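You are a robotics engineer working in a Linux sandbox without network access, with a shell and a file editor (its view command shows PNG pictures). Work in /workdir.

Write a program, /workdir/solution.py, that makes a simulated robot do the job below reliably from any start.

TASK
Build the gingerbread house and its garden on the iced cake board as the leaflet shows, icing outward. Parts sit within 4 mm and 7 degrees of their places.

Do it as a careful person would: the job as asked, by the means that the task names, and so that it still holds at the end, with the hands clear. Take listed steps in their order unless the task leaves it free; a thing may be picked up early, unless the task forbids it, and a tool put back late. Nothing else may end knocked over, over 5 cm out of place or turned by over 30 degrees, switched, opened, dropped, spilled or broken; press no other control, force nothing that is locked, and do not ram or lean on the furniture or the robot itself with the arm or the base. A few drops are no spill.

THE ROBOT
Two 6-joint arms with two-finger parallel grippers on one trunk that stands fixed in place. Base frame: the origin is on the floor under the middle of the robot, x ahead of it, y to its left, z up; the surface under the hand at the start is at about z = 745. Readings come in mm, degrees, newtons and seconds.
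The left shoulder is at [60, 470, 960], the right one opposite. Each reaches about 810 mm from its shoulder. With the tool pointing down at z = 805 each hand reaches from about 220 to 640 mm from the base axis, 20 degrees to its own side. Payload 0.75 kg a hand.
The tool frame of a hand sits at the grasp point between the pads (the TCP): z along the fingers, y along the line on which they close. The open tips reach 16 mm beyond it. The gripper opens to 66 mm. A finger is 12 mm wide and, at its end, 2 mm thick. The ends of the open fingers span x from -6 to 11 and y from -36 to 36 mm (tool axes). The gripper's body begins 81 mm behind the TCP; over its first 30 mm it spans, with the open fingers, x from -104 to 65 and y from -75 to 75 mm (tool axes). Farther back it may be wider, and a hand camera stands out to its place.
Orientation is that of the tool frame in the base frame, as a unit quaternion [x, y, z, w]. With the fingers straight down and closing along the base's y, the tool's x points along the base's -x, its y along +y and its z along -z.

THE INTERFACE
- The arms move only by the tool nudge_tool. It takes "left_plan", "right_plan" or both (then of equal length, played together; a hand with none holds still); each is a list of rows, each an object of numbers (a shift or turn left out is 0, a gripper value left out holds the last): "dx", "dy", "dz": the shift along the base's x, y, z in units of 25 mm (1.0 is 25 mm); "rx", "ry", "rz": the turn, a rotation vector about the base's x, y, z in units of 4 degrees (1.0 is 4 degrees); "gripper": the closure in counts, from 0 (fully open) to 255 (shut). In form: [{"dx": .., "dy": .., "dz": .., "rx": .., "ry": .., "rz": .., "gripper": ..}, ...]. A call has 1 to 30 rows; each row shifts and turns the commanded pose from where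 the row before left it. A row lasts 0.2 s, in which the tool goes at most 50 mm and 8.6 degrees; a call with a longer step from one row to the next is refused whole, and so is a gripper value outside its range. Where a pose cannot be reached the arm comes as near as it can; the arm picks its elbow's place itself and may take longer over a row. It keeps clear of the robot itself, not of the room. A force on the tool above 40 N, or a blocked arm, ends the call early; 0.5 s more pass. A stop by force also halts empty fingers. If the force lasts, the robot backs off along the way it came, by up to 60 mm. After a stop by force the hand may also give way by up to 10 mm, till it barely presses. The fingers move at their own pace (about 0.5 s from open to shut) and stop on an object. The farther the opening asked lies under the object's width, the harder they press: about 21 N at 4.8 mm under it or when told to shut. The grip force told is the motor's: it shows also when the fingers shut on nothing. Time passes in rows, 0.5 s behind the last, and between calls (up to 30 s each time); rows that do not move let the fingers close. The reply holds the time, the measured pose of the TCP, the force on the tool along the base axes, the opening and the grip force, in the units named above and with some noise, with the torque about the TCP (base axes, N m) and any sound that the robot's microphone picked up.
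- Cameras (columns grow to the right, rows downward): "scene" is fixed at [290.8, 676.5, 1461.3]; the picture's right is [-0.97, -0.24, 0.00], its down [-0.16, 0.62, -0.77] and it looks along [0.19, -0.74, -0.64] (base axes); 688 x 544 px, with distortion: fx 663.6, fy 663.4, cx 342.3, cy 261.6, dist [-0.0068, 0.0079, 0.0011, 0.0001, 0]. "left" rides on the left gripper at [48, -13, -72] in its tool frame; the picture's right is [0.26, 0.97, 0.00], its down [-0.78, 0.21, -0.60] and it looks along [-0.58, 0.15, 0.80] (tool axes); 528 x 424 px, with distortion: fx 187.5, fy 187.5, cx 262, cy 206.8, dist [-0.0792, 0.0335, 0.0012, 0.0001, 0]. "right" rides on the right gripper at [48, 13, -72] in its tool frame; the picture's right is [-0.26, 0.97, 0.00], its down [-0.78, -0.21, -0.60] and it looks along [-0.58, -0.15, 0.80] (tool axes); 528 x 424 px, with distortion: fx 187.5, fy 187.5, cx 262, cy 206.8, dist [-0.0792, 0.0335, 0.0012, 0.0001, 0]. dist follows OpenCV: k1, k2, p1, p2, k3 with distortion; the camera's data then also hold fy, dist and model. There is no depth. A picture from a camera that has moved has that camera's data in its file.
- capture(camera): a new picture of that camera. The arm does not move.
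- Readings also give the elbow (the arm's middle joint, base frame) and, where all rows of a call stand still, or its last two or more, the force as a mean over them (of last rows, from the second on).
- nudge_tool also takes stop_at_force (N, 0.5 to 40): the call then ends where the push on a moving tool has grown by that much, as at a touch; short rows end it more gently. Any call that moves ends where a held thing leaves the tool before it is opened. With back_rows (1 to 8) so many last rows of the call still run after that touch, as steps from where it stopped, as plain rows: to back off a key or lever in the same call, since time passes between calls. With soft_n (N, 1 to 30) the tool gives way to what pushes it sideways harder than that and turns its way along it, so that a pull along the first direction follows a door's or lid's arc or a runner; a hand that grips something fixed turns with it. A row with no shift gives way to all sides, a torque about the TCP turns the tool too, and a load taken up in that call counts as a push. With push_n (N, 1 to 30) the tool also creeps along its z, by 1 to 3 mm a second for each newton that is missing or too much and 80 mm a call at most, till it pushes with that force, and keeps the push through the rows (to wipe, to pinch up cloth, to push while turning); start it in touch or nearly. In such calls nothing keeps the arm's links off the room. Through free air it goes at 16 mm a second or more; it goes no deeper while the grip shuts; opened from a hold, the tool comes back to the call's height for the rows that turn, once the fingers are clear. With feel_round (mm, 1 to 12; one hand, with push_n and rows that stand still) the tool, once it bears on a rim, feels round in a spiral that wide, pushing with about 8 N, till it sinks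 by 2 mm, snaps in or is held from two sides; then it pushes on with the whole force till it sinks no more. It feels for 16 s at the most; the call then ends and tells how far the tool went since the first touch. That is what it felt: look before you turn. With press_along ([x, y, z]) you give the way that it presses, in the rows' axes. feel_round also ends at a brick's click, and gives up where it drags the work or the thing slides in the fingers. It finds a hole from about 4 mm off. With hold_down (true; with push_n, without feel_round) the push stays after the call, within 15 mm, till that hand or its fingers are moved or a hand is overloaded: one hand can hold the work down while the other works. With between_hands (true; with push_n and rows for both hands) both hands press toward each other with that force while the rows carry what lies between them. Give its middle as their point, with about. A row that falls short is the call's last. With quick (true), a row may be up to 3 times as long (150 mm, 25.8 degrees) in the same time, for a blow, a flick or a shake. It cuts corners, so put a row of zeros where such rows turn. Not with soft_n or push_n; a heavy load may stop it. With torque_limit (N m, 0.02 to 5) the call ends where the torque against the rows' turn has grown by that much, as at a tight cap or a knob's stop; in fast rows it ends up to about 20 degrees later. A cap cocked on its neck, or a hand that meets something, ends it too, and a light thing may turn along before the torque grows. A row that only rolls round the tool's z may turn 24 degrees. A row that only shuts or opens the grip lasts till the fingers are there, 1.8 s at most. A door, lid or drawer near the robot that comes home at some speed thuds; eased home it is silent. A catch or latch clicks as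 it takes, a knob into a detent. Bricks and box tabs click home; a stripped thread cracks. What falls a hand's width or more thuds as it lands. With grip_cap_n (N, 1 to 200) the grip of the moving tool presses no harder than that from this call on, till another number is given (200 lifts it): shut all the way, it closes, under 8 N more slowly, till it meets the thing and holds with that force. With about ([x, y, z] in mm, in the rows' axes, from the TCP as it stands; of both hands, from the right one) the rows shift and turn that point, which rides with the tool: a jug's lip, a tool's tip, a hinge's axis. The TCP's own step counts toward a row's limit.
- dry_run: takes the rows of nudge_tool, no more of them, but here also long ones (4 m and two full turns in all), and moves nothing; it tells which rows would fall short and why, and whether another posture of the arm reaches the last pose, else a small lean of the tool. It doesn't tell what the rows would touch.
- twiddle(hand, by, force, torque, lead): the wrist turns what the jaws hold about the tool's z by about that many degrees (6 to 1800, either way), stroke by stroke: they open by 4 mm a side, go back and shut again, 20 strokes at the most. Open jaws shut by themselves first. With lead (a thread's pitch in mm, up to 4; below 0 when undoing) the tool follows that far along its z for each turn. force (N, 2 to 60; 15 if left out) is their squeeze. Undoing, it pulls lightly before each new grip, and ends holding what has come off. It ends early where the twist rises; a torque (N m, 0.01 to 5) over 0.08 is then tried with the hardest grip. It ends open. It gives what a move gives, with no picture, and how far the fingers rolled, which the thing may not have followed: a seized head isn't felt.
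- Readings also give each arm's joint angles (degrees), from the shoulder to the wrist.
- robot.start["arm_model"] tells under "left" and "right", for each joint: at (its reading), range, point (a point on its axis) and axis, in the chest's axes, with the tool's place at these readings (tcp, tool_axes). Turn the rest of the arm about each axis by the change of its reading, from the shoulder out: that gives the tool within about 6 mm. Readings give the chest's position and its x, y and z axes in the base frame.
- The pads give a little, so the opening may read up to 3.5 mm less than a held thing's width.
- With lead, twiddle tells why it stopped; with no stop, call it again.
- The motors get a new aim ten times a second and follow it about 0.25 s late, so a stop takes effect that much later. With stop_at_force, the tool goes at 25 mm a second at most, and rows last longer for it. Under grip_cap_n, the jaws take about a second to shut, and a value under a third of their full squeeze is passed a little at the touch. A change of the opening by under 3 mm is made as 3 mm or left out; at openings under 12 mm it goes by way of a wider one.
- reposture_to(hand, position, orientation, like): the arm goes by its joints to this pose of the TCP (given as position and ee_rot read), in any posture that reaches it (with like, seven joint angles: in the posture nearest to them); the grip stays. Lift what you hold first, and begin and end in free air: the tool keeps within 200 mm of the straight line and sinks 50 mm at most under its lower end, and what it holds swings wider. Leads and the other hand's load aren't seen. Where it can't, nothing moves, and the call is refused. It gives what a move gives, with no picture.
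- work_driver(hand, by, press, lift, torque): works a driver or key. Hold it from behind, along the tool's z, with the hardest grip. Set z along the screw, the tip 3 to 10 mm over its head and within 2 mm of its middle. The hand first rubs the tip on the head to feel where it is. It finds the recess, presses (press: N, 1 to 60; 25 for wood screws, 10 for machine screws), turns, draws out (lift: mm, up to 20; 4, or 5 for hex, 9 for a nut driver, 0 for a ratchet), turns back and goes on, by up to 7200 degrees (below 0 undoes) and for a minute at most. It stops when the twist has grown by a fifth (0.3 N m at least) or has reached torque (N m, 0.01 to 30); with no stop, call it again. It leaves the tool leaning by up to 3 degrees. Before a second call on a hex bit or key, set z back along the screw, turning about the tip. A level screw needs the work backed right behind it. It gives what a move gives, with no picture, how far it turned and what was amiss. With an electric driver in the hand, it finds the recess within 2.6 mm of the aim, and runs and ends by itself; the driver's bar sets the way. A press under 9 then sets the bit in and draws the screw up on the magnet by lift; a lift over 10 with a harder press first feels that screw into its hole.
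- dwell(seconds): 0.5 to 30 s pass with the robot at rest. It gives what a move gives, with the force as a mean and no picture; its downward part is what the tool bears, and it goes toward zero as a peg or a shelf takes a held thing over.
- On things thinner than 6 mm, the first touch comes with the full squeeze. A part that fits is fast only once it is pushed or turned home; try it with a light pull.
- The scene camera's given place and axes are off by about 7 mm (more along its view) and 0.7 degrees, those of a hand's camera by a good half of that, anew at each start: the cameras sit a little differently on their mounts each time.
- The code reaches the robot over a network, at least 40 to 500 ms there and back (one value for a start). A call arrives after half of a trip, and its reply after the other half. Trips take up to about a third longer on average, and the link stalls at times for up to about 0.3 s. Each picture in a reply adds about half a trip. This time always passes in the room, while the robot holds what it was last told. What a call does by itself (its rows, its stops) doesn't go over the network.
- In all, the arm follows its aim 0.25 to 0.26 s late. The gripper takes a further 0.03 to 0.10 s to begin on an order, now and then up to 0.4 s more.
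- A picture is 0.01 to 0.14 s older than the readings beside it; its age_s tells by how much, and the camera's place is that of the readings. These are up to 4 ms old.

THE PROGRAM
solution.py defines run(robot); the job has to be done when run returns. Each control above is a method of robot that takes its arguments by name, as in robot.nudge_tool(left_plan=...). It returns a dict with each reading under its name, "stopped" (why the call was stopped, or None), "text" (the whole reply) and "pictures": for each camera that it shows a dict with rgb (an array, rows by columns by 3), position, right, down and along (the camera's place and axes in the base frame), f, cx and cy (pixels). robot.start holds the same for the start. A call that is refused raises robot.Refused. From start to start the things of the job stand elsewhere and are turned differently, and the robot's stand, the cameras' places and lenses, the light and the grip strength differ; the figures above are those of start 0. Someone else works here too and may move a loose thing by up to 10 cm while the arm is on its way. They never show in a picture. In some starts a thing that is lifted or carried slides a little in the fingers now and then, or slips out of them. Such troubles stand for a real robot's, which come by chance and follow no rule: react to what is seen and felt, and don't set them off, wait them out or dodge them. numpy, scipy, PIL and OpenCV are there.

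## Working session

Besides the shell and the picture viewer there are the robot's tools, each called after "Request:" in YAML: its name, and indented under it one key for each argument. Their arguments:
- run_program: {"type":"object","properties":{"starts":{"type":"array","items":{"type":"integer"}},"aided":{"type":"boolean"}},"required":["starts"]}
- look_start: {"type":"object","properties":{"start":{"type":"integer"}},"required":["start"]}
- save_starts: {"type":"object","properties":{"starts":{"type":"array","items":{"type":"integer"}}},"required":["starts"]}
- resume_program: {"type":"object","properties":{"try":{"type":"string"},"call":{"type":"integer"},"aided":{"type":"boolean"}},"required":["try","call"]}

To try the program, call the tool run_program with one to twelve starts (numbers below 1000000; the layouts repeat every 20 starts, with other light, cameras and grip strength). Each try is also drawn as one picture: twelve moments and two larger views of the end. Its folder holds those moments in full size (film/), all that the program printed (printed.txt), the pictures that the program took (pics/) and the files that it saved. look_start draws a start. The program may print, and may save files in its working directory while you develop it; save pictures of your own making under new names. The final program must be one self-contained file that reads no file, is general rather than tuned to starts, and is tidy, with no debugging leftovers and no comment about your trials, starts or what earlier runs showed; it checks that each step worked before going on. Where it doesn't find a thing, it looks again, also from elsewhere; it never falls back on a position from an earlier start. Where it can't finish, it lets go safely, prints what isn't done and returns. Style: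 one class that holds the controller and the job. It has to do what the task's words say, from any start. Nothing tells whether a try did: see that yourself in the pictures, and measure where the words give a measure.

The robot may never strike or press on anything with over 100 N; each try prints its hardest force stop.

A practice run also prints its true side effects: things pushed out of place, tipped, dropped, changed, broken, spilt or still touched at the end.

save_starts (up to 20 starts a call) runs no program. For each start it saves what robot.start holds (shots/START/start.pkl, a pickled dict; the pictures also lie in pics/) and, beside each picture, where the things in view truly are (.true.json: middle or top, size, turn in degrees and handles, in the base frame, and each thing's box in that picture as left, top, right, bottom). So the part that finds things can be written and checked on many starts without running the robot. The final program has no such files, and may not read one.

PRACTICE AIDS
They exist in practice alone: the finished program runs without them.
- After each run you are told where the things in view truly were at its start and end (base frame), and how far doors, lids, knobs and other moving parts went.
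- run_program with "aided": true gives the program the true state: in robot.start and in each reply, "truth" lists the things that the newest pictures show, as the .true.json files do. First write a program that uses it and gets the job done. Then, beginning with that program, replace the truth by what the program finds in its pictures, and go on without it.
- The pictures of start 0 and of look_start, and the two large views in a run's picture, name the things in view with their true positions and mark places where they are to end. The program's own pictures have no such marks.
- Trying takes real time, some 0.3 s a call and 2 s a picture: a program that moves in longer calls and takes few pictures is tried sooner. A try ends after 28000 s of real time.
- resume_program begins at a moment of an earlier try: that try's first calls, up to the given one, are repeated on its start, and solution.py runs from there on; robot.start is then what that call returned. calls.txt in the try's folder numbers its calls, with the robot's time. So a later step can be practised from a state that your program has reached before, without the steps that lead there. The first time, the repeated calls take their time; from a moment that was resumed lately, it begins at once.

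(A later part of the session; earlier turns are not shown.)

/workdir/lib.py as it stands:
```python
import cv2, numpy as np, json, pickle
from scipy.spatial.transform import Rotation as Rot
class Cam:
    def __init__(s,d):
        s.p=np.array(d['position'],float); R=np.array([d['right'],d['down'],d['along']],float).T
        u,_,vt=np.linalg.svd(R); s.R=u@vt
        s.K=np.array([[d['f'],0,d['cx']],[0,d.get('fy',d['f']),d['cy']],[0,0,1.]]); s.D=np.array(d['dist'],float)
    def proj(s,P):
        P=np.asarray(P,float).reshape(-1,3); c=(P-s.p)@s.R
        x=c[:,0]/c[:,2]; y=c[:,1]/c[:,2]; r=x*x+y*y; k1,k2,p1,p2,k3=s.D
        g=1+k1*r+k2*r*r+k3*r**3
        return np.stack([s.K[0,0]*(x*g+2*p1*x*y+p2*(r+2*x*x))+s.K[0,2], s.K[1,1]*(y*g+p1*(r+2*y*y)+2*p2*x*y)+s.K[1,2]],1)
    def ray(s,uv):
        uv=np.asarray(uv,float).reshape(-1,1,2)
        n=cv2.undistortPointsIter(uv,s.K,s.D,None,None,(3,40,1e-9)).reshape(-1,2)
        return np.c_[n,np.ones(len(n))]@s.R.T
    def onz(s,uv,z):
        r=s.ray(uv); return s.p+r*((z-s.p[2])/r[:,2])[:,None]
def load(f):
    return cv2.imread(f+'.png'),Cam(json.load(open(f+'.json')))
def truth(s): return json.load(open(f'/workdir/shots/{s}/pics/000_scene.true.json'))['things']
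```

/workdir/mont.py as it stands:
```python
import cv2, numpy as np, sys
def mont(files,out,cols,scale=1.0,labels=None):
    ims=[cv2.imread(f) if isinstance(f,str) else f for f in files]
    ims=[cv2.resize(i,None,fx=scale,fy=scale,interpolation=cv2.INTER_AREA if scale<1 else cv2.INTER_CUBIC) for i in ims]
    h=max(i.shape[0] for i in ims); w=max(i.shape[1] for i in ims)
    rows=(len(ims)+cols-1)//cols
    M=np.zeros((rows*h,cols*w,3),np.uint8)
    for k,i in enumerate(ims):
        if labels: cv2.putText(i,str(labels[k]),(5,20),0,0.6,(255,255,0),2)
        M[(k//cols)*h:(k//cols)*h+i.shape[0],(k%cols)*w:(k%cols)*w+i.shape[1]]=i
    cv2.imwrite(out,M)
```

View /workdir/v/a.png

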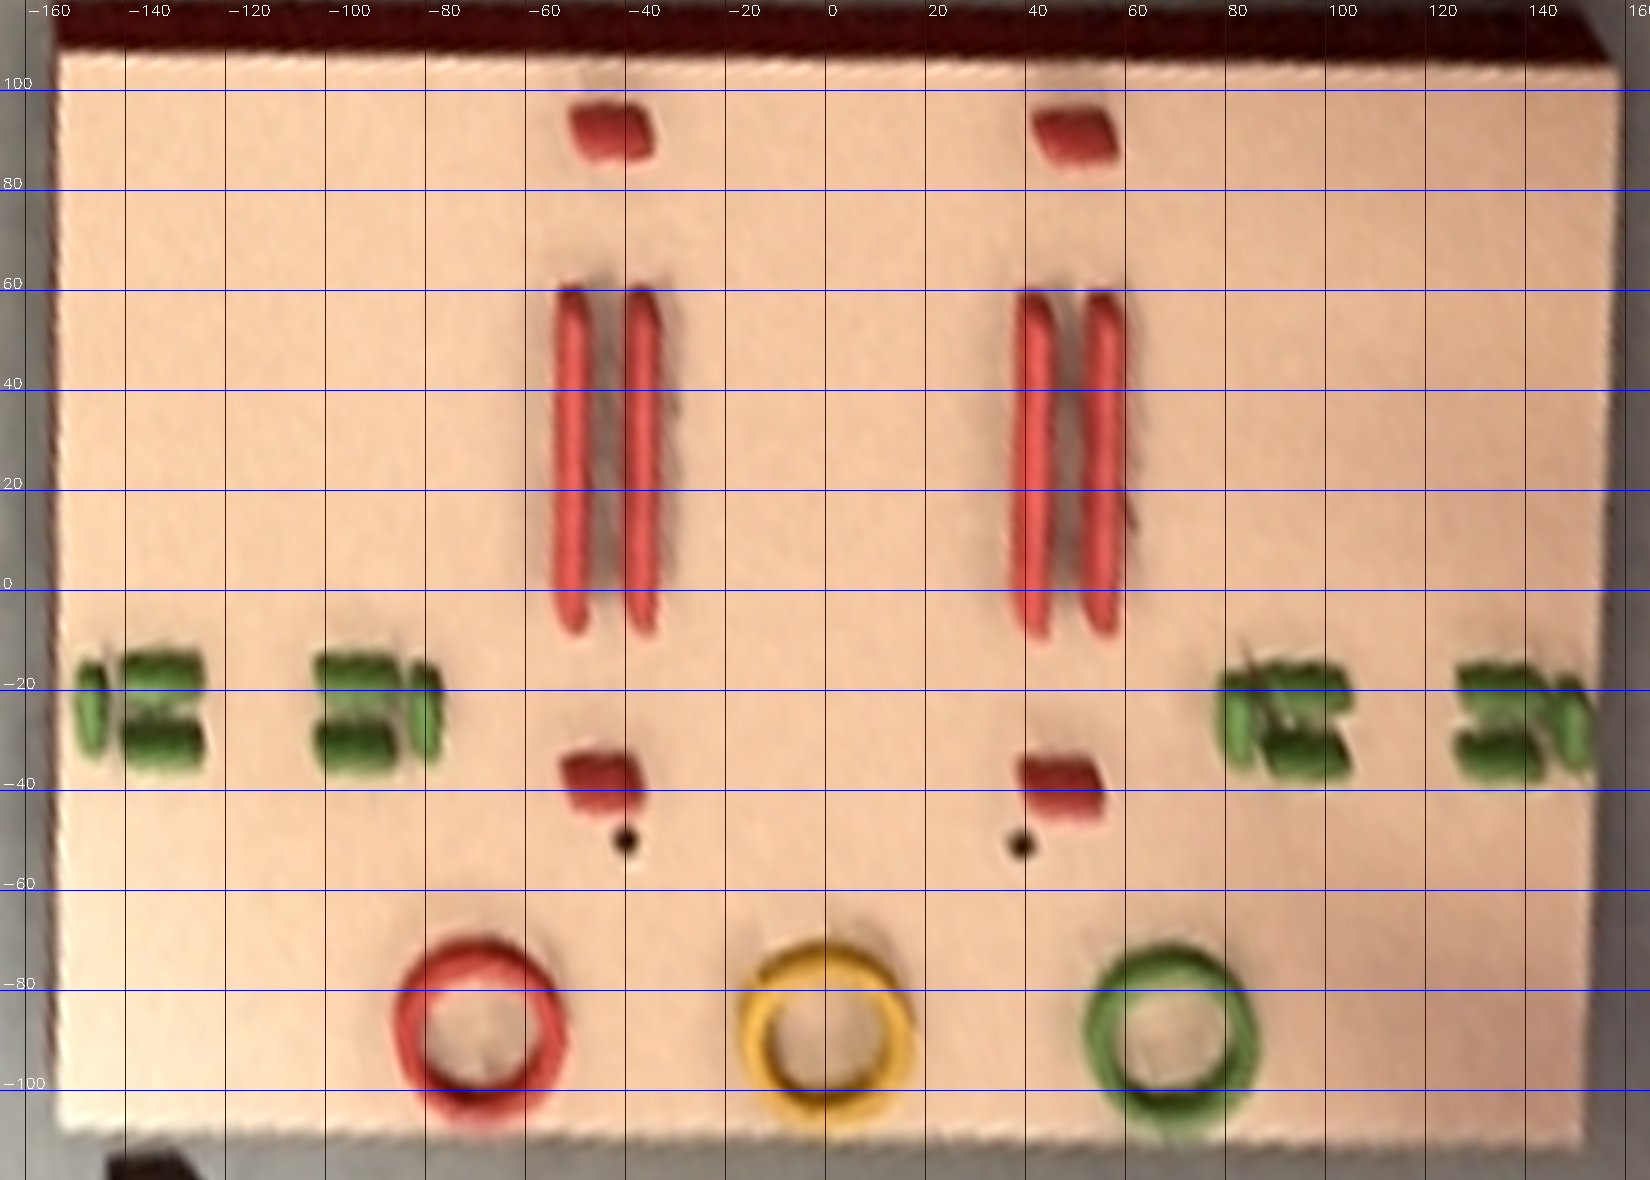

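```bash
cd /workdir; python3 -c "
from mont import *
def c(f,x0,y0,x1,y1,s=5):
    i=cv2.rotate(cv2.imread('runs/'+f+'.png'),cv2.ROTATE_180)[y0:y1,x0:x1]
    return cv2.resize(i,None,fx=s,fy=s,interpolation=cv2.INTER_LANCZOS4)
mont([c('005_start12/pics/020_right',230,240,430,424),c('003_start0/pics/032_right',110,220,310,404),],'v/a.png',2)"
```

```text
(no output)
```

View /workdir/v/a.png

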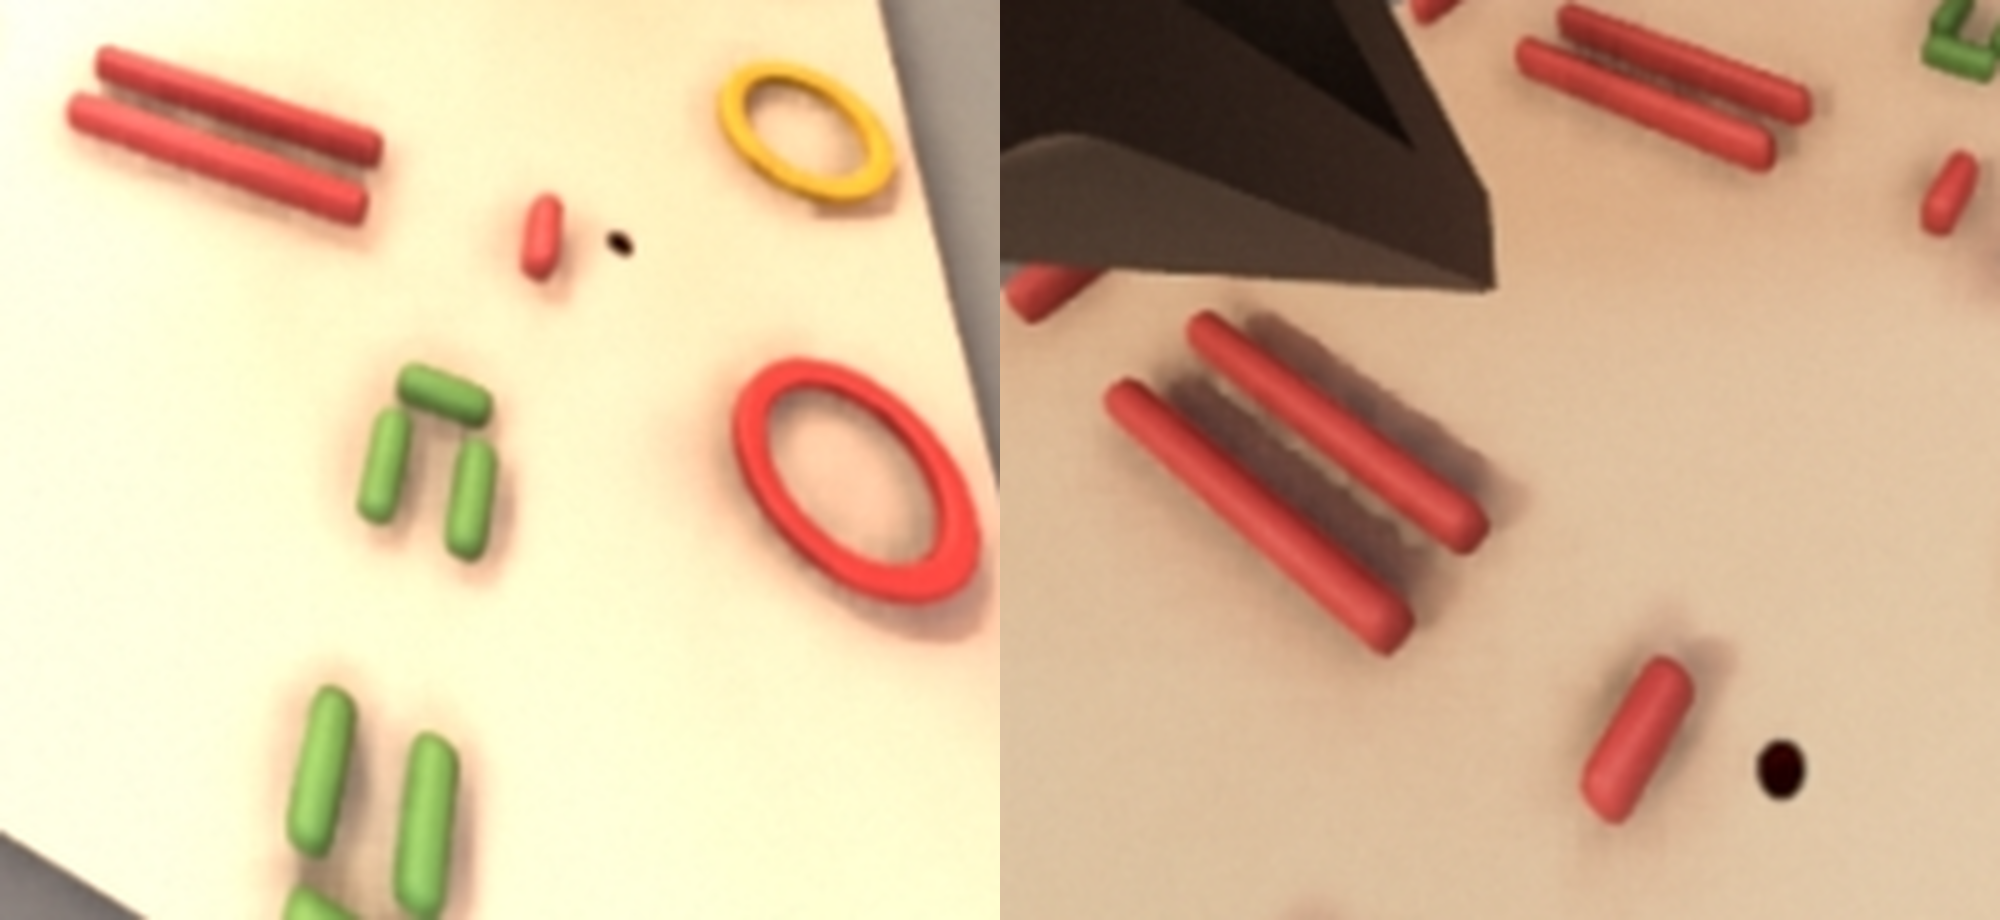

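```bash
mkdir -p /workdir/src; cd /workdir; cat > src/a_geom.py <<'E'
"""Builds the gingerbread house and its garden on the iced cake board."""
import itertools
from types import SimpleNamespace as Record

import cv2
import numpy as np
from scipy.spatial.transform import Rotation

# Lengths are in mm and angles in radians. A pose is a 4 x 4 matrix.
DEG = np.pi / 180
X, Y, Z = np.eye(3)
TABLE = 745.0
HANDS = ("left", "right")


# ---------------------------------------------------------------- poses

def unit(v):
    return v / np.maximum(np.linalg.norm(v, axis=-1, keepdims=True), 1e-12)


def wrap(angle):
    return (angle + np.pi) % (2 * np.pi) - np.pi


def rot(vector):
    return cv2.Rodrigues(np.asarray(vector, float))[0]


def rotvec(R):
    return Rotation.from_matrix(R).as_rotvec()


def pose(p=(0, 0, 0), R=None):
    T = np.eye(4)
    T[:3, 3] = p
    if R is not None:
        T[:3, :3] = R
    return T


def flat(x, y, yaw, z=TABLE):
    return pose((x, y, z), rot(Z * yaw))


def yaw_of(T):
    return np.arctan2(T[1, 0], T[0, 0])


def inv(T):
    return pose(-T[:3, :3].T @ T[:3, 3], T[:3, :3].T)


def apply(T, points):
    return np.asarray(points, float) @ T[:3, :3].T + T[:3, 3]


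def shifted(T, by):
    return pose(T[:3, 3] + by, T[:3, :3])


def nudged(T, step):
    """The pose shifted and turned by a six-vector given in its own axes."""
    return T @ pose(step[:3], rot(step[3:]))


def offset(A, B):
    """The six-vector that nudges A to B."""
    D = inv(A) @ B
    return np.r_[D[:3, 3], rotvec(D[:3, :3])]


def apart(A, B):
    step = offset(A, B)
    return np.linalg.norm(step[:3]), np.linalg.norm(step[3:])


def between(A, B, share):
    return nudged(A, offset(A, B) * share)


# ---------------------------------------------------------------- arm kinematics

UPPER, ELBOW_BEND, FORE, HAND = np.hypot(300, 60), np.arctan2(60, 300), 300.0, 200.0
SHOULDER = {"left": np.array([60, 470, 960.0]), "right": np.array([60, -470, 960.0])}
JOINT_SIGN = {"left": np.array([-1, 1, 1, -1, 1, -1.0]), "right": np.ones(6)}


def chain(hand, q):
    """Tool pose, and a point and the axis of each joint."""
    R1 = rot(Z * q[0])
    R3 = R1 @ rot(Y * (q[1] + q[2]))
    R4 = R3 @ rot(Z * q[3])
    R = R4 @ rot(Y * q[4]) @ rot(Z * q[5])
    shoulder = SHOULDER[hand]
    elbow = shoulder + R1 @ rot(Y * (q[1] + ELBOW_BEND)) @ Z * UPPER
    wrist = elbow + R3[:, 2] * FORE
    points = np.array([shoulder, shoulder, elbow, wrist, wrist, wrist])
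    axes = np.array([Z, R1[:, 1], R1[:, 1], R3[:, 2], R4[:, 1], R[:, 2]])
    return pose(wrist + R[:, 2] * HAND, R), points, axes


def forward(hand, q):
    return chain(hand, q)[0]


def inverse(hand, T, flip=False):
    """Joint angles for a tool pose, or None beyond reach."""
    w = T[:3, 3] - T[:3, 2] * HAND - SHOULDER[hand]
    cosine = (w @ w - UPPER ** 2 - FORE ** 2) / (2 * UPPER * FORE)
    if abs(cosine) > 1:
        return None
    bend, heading = np.arccos(cosine), np.arctan2(w[1], w[0])
    lean = np.arctan2(np.hypot(w[0], w[1]), w[2]) - np.arctan2(FORE * np.sin(bend), UPPER + FORE * cosine)
    M = (rot(Z * heading) @ rot(Y * (lean + bend))).T @ T[:3, :3]
    s = -1 if flip else 1
    return np.array([heading, lean - ELBOW_BEND, bend + ELBOW_BEND, np.arctan2(s * M[1, 2], s * M[0, 2]),
                     s * np.arccos(np.clip(M[2, 2], -1, 1)), np.arctan2(s * M[2, 1], -s * M[2, 0])])


E
cat > src/c_vision.py <<'E'
# ---------------------------------------------------------------- cameras

def camera_pose(picture):
    u, _, vt = np.linalg.svd(np.array([picture["right"], picture["down"], picture["along"]], float).T)
    return pose(picture["position"], u @ vt)


def make_view(picture):
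    K = np.array([[picture["f"], 0, picture["cx"]], [0, picture.get("fy", picture["f"]), picture["cy"]], [0, 0, 1.0]])
    return Record(rgb=np.asarray(picture["rgb"], np.float32), K=K, dist=np.array(picture.get("dist", np.zeros(5)), float),
                  T=camera_pose(picture))


def to_pixels(view, c):
    """Pixels of points given in the camera's axes; those out of the lens's field land far outside."""
    depth = np.maximum(c[:, 2], 1e-6)
    x, y = c[:, 0] / depth, c[:, 1] / depth
    r = np.minimum(x * x + y * y, 9.0)
    k1, k2, p1, p2, k3 = view.dist
    gain = 1 + r * (k1 + r * (k2 + r * k3))
    u = x * gain + 2 * p1 * x * y + p2 * (r + 2 * x * x)
    v = y * gain + p1 * (r + 2 * y * y) + 2 * p2 * x * y
    return np.clip(np.stack([u * view.K[0, 0] + view.K[0, 2], v * view.K[1, 1] + view.K[1, 2]], 1), -2e4, 2e4)


def project(view, points):
    return to_pixels(view, apply(inv(view.T), np.reshape(points, (-1, 3))))


def rays(view, pixels):
    pixels = np.asarray(pixels, float).reshape(-1, 1, 2)
    n = cv2.undistortPointsIter(pixels, view.K, view.dist, None, None, (1, 12, 0)).reshape(-1, 2)
    return unit(np.c_[n, np.ones(len(n))]) @ view.T[:3, :3].T


def on_level(view, pixels, z):
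    d = rays(view, pixels)
    return view.T[:3, 3] + d * ((z - view.T[2, 3]) / np.minimum(d[:, 2], -1e-3))[:, None]


def inside(view, pixels, margin=2):
    h, w = view.rgb.shape[:2]
    u, v = pixels[..., 0], pixels[..., 1]
    return (u >= margin) & (v >= margin) & (u <= w - 1 - margin) & (v <= h - 1 - margin)


def lookup(image, pixels):
    """Values of an image at an array of pixels, interpolated."""
    maps = pixels.reshape(-1, 2).astype(np.float32)
    padded = np.zeros((-(-max(len(maps), 1) // 512) * 512, 2), np.float32)
    padded[:len(maps)] = maps
    values = cv2.remap(image, padded.reshape(-1, 512, 2), None, cv2.INTER_LINEAR, borderMode=cv2.BORDER_REPLICATE)
    return values.reshape((-1,) + image.shape[2:])[:len(maps)].reshape(pixels.shape[:-1] + image.shape[2:])


E
cat > src/b_shapes.py <<'E'
# ---------------------------------------------------------------- shapes
# A shape is made of slabs (extruded outlines), rods (capsules) and marks (outlines drawn on a face).

def loop_edges(loops):
    a = np.concatenate(loops)
    b = np.concatenate([np.roll(loop, -1, 0) for loop in loops])
    return a, b


def wound(loop, sense):
    loop = np.array(loop, float)
    a, b = loop_edges([loop])
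    return loop if sense * np.sum(a[:, 0] * b[:, 1] - a[:, 1] * b[:, 0]) > 0 else loop[::-1]


def slab(outline, low, high, colour, holes=(), T=np.eye(4), side=None):
    """An outline in the xy plane of T, extruded from low to high; side is the colour of its rim."""
    loops = [wound(outline, 1)] + [wound(hole, -1) for hole in holes]
    a, b = loop_edges(loops)
    starts = np.cumsum([0] + [len(loop) for loop in loops])
    before = np.concatenate([s + np.roll(np.arange(len(loop)), 1) for s, loop in zip(starts, loops)])
    along = unit(b - a)
    return Record(a=a, b=b, before=before, normal=np.c_[along[:, 1], -along[:, 0], np.zeros(len(a))], low=low, high=high,
                  box=(np.r_[a.min(0), low], np.r_[a.max(0), high]), T=T, Ti=inv(T), colour=colour, side=side or colour)


def mark(outline, level, facing, colour, T=np.eye(4)):
    a, b = loop_edges([wound(outline, 1)])
    return Record(a=a, b=b, level=level, facing=facing, colour=colour, T=T, Ti=inv(T))


def rod(a, b, radius, colour, ends=True):
    return Record(a=np.array(a, float), b=np.array(b, float), radius=radius, colour=colour, ends=ends)


def shape(slabs=(), rods=(), marks=()):
    corners = [apply(s.T, list(itertools.product(*zip(*s.box)))) for s in slabs]
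    corners += [np.array([r.a - r.radius, r.a + r.radius, r.b - r.radius, r.b + r.radius]) for r in rods]
    corners = np.concatenate(corners)
    return Record(slabs=slabs, rods=rods, marks=marks, box=(corners.min(0), corners.max(0)),
                  rod_a=np.array([r.a for r in rods]), rod_b=np.array([r.b for r in rods]),
                  rod_radius=np.array([r.radius for r in rods]))


def rectangle(x0, x1, y0, y1):
    return [(x0, y0), (x1, y0), (x1, y1), (x0, y1)]


def circle(x, y, radius, n=12):
    angles = np.arange(n) * 2 * np.pi / n
    return np.c_[x + radius * np.cos(angles), y + radius * np.sin(angles)]


def mirrored(half):
    """A symmetric outline from its right half."""
    return list(half) + [(-x, y) for x, y in reversed(half) if x != 0]


def in_outline(s, p):
    x, y = p[:, :1], p[:, 1:2]
    dy = s.b[:, 1] - s.a[:, 1]
    crossing = s.a[:, 0] + (y - s.a[:, 1]) * (s.b[:, 0] - s.a[:, 0]) / np.where(dy == 0, 1e-9, dy)
    return np.sum(((s.a[:, 1] > y) != (s.b[:, 1] > y)) & (x < crossing), 1) % 2 == 1


def box_span(box, origin, d):
    d = np.where(np.abs(d) < 1e-9, 1e-9, d)
    t0, t1 = (box[0] - origin) / d, (box[1] - origin) / d
    return np.maximum(np.minimum(t0, t1).max(1), 0), np.maximum(t0, t1).min(1)


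def cast_slab(s, origin, d):
    origin, d = apply(s.Ti, origin), d @ s.T[:3, :3]
    depth = np.full(len(d), np.inf)
    near, far = box_span(s.box, origin, d)
    hit = np.flatnonzero(near < far)
    if len(hit):
        d, near, far = d[hit], near[hit], far[hit]
        edge, gap = s.b - s.a, s.a - origin[:2]
        det = d[:, :1] * edge[:, 1] - d[:, 1:2] * edge[:, 0]
        det = np.where(np.abs(det) < 1e-12, 1e-12, det)
        t = (gap[:, 0] * edge[:, 1] - gap[:, 1] * edge[:, 0]) / det
        share = (gap[:, 0] * d[:, 1:2] - gap[:, 1] * d[:, :1]) / det
        t = np.where((share >= 0) & (share <= 1) & (t >= near[:, None] - 1e-6) & (t <= far[:, None]), t, np.inf).min(1)
        depth[hit] = np.where(in_outline(s, origin + d * (near + 1e-6)[:, None]), near, t)
    return depth


def cast(form, origin, d):
    """How far unit rays from origin go before they meet the shape, all in its own axes."""
    depth = np.full(len(d), np.inf)
    near, far = box_span(form.box, origin, d)
    hit = np.flatnonzero(near < far)
    if not len(hit):
        return depth
    d = d[hit]
    for s in form.slabs:
        depth[hit] = np.minimum(depth[hit], cast_slab(s, origin, d))
    if form.rods:
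        a, e = form.rod_a - origin, form.rod_b - form.rod_a
        da, de = d @ a.T, d @ e.T
        aa, ae, ee = np.sum(a * a, 1), np.sum(a * e, 1), np.sum(e * e, 1)
        share = np.clip((da * de - ae) / np.maximum(ee - de * de, 1e-9), 0, 1)
        t = da + share * de
        room = form.rod_radius ** 2 - (aa + 2 * share * ae + share ** 2 * ee - t * t)
        t = np.where((room > 0) & (t > 0), t - np.sqrt(np.abs(room)), np.inf)
        depth[hit] = np.minimum(depth[hit], t.min(1))
    return depth


def segment_distance(p, a, b):
    """Distances of points (rows) to segments (columns)."""
    e = b - a
    ee = np.maximum(np.sum(e * e, 1), 1e-9)
    along = p @ e.T - np.sum(a * e, 1)
    share = np.clip(along / ee, 0, 1)
    square = np.sum(p * p, 1)[:, None] - 2 * p @ a.T + np.sum(a * a, 1) - 2 * share * along + share ** 2 * ee
    return np.sqrt(np.maximum(square, 0))


def distance(form, points, within=np.inf):
    """Distances of points to the shape, negative inside; exact up to within."""
    result = np.linalg.norm(np.maximum(np.maximum(form.box[0] - points, points - form.box[1]), 0), axis=1)
    near = np.flatnonzero(result < within)
    if not len(near):
        return result
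    points, best = points[near], np.full(len(near), np.inf)
    for s in form.slabs:
        p = apply(s.Ti, points)
        across = segment_distance(p[:, :2], s.a, s.b).min(1) * np.where(in_outline(s, p), -1, 1)
        along = np.maximum(s.low - p[:, 2], p[:, 2] - s.high)
        best = np.minimum(best, np.hypot(np.maximum(across, 0), np.maximum(along, 0)) + np.minimum(np.maximum(across, along), 0))
    if form.rods:
        best = np.minimum(best, (segment_distance(points, form.rod_a, form.rod_b) - form.rod_radius).min(1))
    result[near] = best
    return result


def outline(form, eye):
    """The shape's outlines as seen from eye: rows of segment start, end and outward direction, and their colours."""
    rows, colours = [], []

    def add(T, a, b, out, colour):
        rows.append(np.stack([apply(T, a), apply(T, b), np.broadcast_to(out, a.shape) @ T[:3, :3].T], 1))
        colours.append(np.broadcast_to(colour, len(a)))

    def lifted(points, z):
        return np.c_[points, np.full(len(points), z)]

    for s in form.slabs:
        e = apply(s.Ti, eye)
        front = np.sum((e[:2] - s.a) * s.normal[:, :2], 1) > 0
        for level, up in ((s.low, -1), (s.high, 1)):
            face = (e[2] - level) * up > 0
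            rim = front != face
            add(s.T, lifted(s.a[rim], level), lifted(s.b[rim], level), s.normal[rim] + up * Z, s.colour if face else s.side)
            if face and s.side != s.colour:
                add(s.T, lifted(s.a[front], level), lifted(s.b[front], level), s.normal[front] - up * Z, s.colour)
        turn = (front != front[s.before]) & (np.cross(s.normal[s.before], s.normal)[:, 2] > 0)
        add(s.T, lifted(s.a[turn], s.low), lifted(s.a[turn], s.high), (s.normal + s.normal[s.before])[turn], s.side)
    for m in form.marks:
        if unit(apply(m.Ti, eye) - np.r_[m.a.mean(0), m.level])[2] * m.facing > 0.2:
            along = unit(m.b - m.a)
            add(m.T, lifted(m.a, m.level), lifted(m.b, m.level), lifted(np.c_[along[:, 1], -along[:, 0]], 0), m.colour)
    for r in form.rods:
        axis = unit(r.b - r.a + 1e-6)
        angles = np.linspace(0, np.pi, 7 if r.ends else 2)[:, None]
        ring = []
        for centre, sense in ((r.b, 1), (r.a, -1)):
            sight = eye - centre
            lean = min(r.radius / np.linalg.norm(sight), 0.9)
            sight = unit(sight)
            side = unit(np.cross(axis, sight))
            spokes = sense * (np.cos(angles) * side + np.sin(angles) * np.cross(sight, side))
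            ring.append(np.stack([centre + r.radius * (spokes * np.sqrt(1 - lean ** 2) + sight * lean), spokes], 1))
        ring = np.concatenate(ring)
        pairs = np.stack([ring[:, 0], np.roll(ring[:, 0], -1, 0), ring[:, 1] + np.roll(ring[:, 1], -1, 0)], 1)
        rows.append(pairs if r.ends else pairs[1::2])
        colours.append(np.broadcast_to(r.colour, len(rows[-1])))
    return np.concatenate(rows), np.concatenate(colours)


E
cat > dev.py <<'E'
import glob, pickle, json, os, sys
def _load(parts):
    for f in parts: exec(compile(open(f).read(),f,'exec'),globals())
_load([f for f in sorted(glob.glob('/workdir/src/*.py'))])
np.set_printoptions(precision=2,suppress=True,linewidth=190)
def draw(view,bodies,s=2,col=(0,255,255),pts=None):
    "bodies: list of (form,T)"
    im=cv2.resize(view.rgb[...,::-1].clip(0,255).astype('uint8'),None,fx=s,fy=s,interpolation=cv2.INTER_CUBIC)
    for form,T in bodies:
        e=apply(inv(T),view.T[:3,3]); rows,_=outline(form,e)
        for a,b,_ in rows:
            n=int(np.linalg.norm(b-a)/1.0)+2; P=apply(T,np.linspace(a,b,n)); d=P-view.T[:3,3]; L=np.linalg.norm(d,axis=1); d/=L[:,None]
            ok=np.ones(n,bool)
            for f2,T2 in bodies: ok&=cast(f2,apply(inv(T2),view.T[:3,3]),d@T2[:3,:3])>L-3
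            uv=project(view,P); ok&=inside(view,uv,0)
            for u in ((uv[ok]+.5)*s-.5).round().astype(int): im[min(u[1],im.shape[0]-1),min(u[0],im.shape[1]-1)]=col
    if pts is not None:
        for u in ((pts+.5)*s-.5).round().astype(int): cv2.circle(im,tuple(map(int,u)),1,(255,0,0),-1)
    return im
def shots(run,cam=None):
    "list of (view, reply-with-readings, tag) from an exploration log"
    out=[]; last=None
    for t,o in pickle.load(open(f'/workdir/runs/{run}/log.pkl','rb')):
        if 'time_s' in o: last=o
        for c,p in o['pictures'].items():
            if cam in(None,c): v=make_view(p); v.cam=c; v.read=last; v.tag=t; v.truth=o.get('truth'); out.append(v)
    return out
from mont import mont
E
python3 - <<'E'
from dev import *
for run in ('005_start9','005_start6','005_start12'):
    V=shots(run); print(len(V),[v.cam[0] for v in V])
E
```

```text
38 ['s', 'r', 'r', 'r', 'r', 'r', 'r', 'r', 'r', 'r', 'r', 'r', 'r', 'r', 'r', 'r', 'r', 'r', 'r', 'l', 'l', 'l', 'l', 'l', 'l', 'l', 'l', 'l', 'l', 'l', 'l', 'l', 'l', 'l', 'l', 'l', 'l', 'l']
36 ['s', 'r', 'r', 'r', 'r', 'r', 'r', 'r', 'r', 'r', 'r', 'r', 'r', 'r', 'r', 'r', 'r', 'l', 'l', 'l', 'l', 'l', 'l', 'l', 'l', 'l', 'l', 'l', 'l', 'l', 'l', 'l', 'l', 'l', 'l', 'l']
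38 ['s', 'r', 'r', 'r', 'r', 'r', 'r', 'r', 'r', 'r', 'r', 'r', 'r', 'r', 'r', 'r', 'r', 'r', 'r', 'l', 'l', 'l', 'l', 'l', 'l', 'l', 'l', 'l', 'l', 'l', 'l', 'l', 'l', 'l', 'l', 'l', 'l', 'l']
```

```bash
cd /workdir; python3 - <<'E'
from dev import *
from lib import truth
# colour statistics of start pictures: table vs whole picture
for s in range(20):
    d=pickle.load(open(f'shots/{s}/start.pkl','rb')); out=[]
    t=truth(s)[0]; B=flat(t['centre'][0],t['centre'][1],t['yaw']*DEG,757)
    for c in('scene','left','right'):
        v=make_view(d['pictures'][c])
        g=np.array([(x,y,745) for x in range(320,700,12) for y in range(-560,400,12)],float)
        uv=project(v,g); uv=uv[inside(v,uv)]; col=lookup(v.rgb,uv); col=col[col.sum(1)>200]
        f=np.log(col+8); a=f[:,0]-f[:,1]; b=f[:,2]-f[:,1]; k=(a-b)<np.percentile(a-b,30)
        gb=apply(B,[(x,y,0) for x in range(-140,141,10) for y in range(-100,101,10)]); uv=project(v,gb); uv=uv[inside(v,uv)]; cb=lookup(v.rgb,uv); cb=cb[cb.sum(1)>350]
        out+=[np.median(col[k],0).astype(int), np.median(cb,0).astype(int) if len(cb) else None,'|']
    print(s,*out)
E
```

```text
0 [141 133 124] [233 188 153] | [161 148 137] [237 201 164] | [146 145 142] [216 173 139] |
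1 [142 138 133] [224 180 145] | [185 172 160] [254 241 194] | [129 133 130] [218 189 158] |
2 [136 127 120] [223 174 142] | [179 160 144] [250 206 166] | [172 157 143] [254 199 157] |
3 [153 141 133] [247 195 156] | [149 133 119] [247 196 156] | [140 127 121] [240 186 150] |
4 [171 166 160] [248 197 155] | [146 130 116] [254 215 173] | [183 176 170] [246 191 149] |
5 [136 132 127] [199 156 124] | [141 131 119] [227 188 151] | [150 146 140] [207 161 125] |
6 [152 141 135] [244 195 158] | [156 139 122] [252 219 179] | [159 144 134] [252 199 159] |
7 [179 171 163] [251 196 155] | [188 171 153] [254 238 192] | [179 173 166] [254 208 166] |
8 [139 134 127] [207 160 127] | [172 161 148] [242 195 159] | [192 198 199] None |
9 [144 141 136] [226 181 147] | [162 147 136] [248 213 175] | [143 127 118] [237 182 146] |
10 [122 112 106] [187 140 109] | [204 183 167] [254 232 183] | [155 148 141] [238 187 148] |
11 [174 159 152] [224 163 127] | [169 155 143] [237 194 154] | [190 183 177] [246 200 161] |
12 [131 120 111] [227 179 142] | [237 227 198] [254 243 197] | [179 174 166] [254 234 191] |
13 [118 113 109] [208 170 141] | [147 126 111] [242 198 159] | [140 125 115] [248 193 153] |
14 [169 163 156] [231 177 141] | [201 171 146] [254 234 186] | [189 184 178] [249 199 162] |
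15 [149 139 132] [231 181 148] | [187 176 166] [254 221 184] | [139 137 134] [206 165 134] |
16 [151 148 142] [230 184 147] | [158 147 134] [254 231 195] | [186 181 173] [235 191 151] |
17 [160 163 163] [200 159 130] | [163 147 134] [247 202 164] | [174 174 171] None |
18 [139 133 126] [207 162 131] | [210 182 165] [254 223 174] | [183 168 160] [254 204 162] |
19 [156 151 143] [249 195 154] | [136 120 108] [234 201 163] | [168 163 158] [243 187 147] |
```

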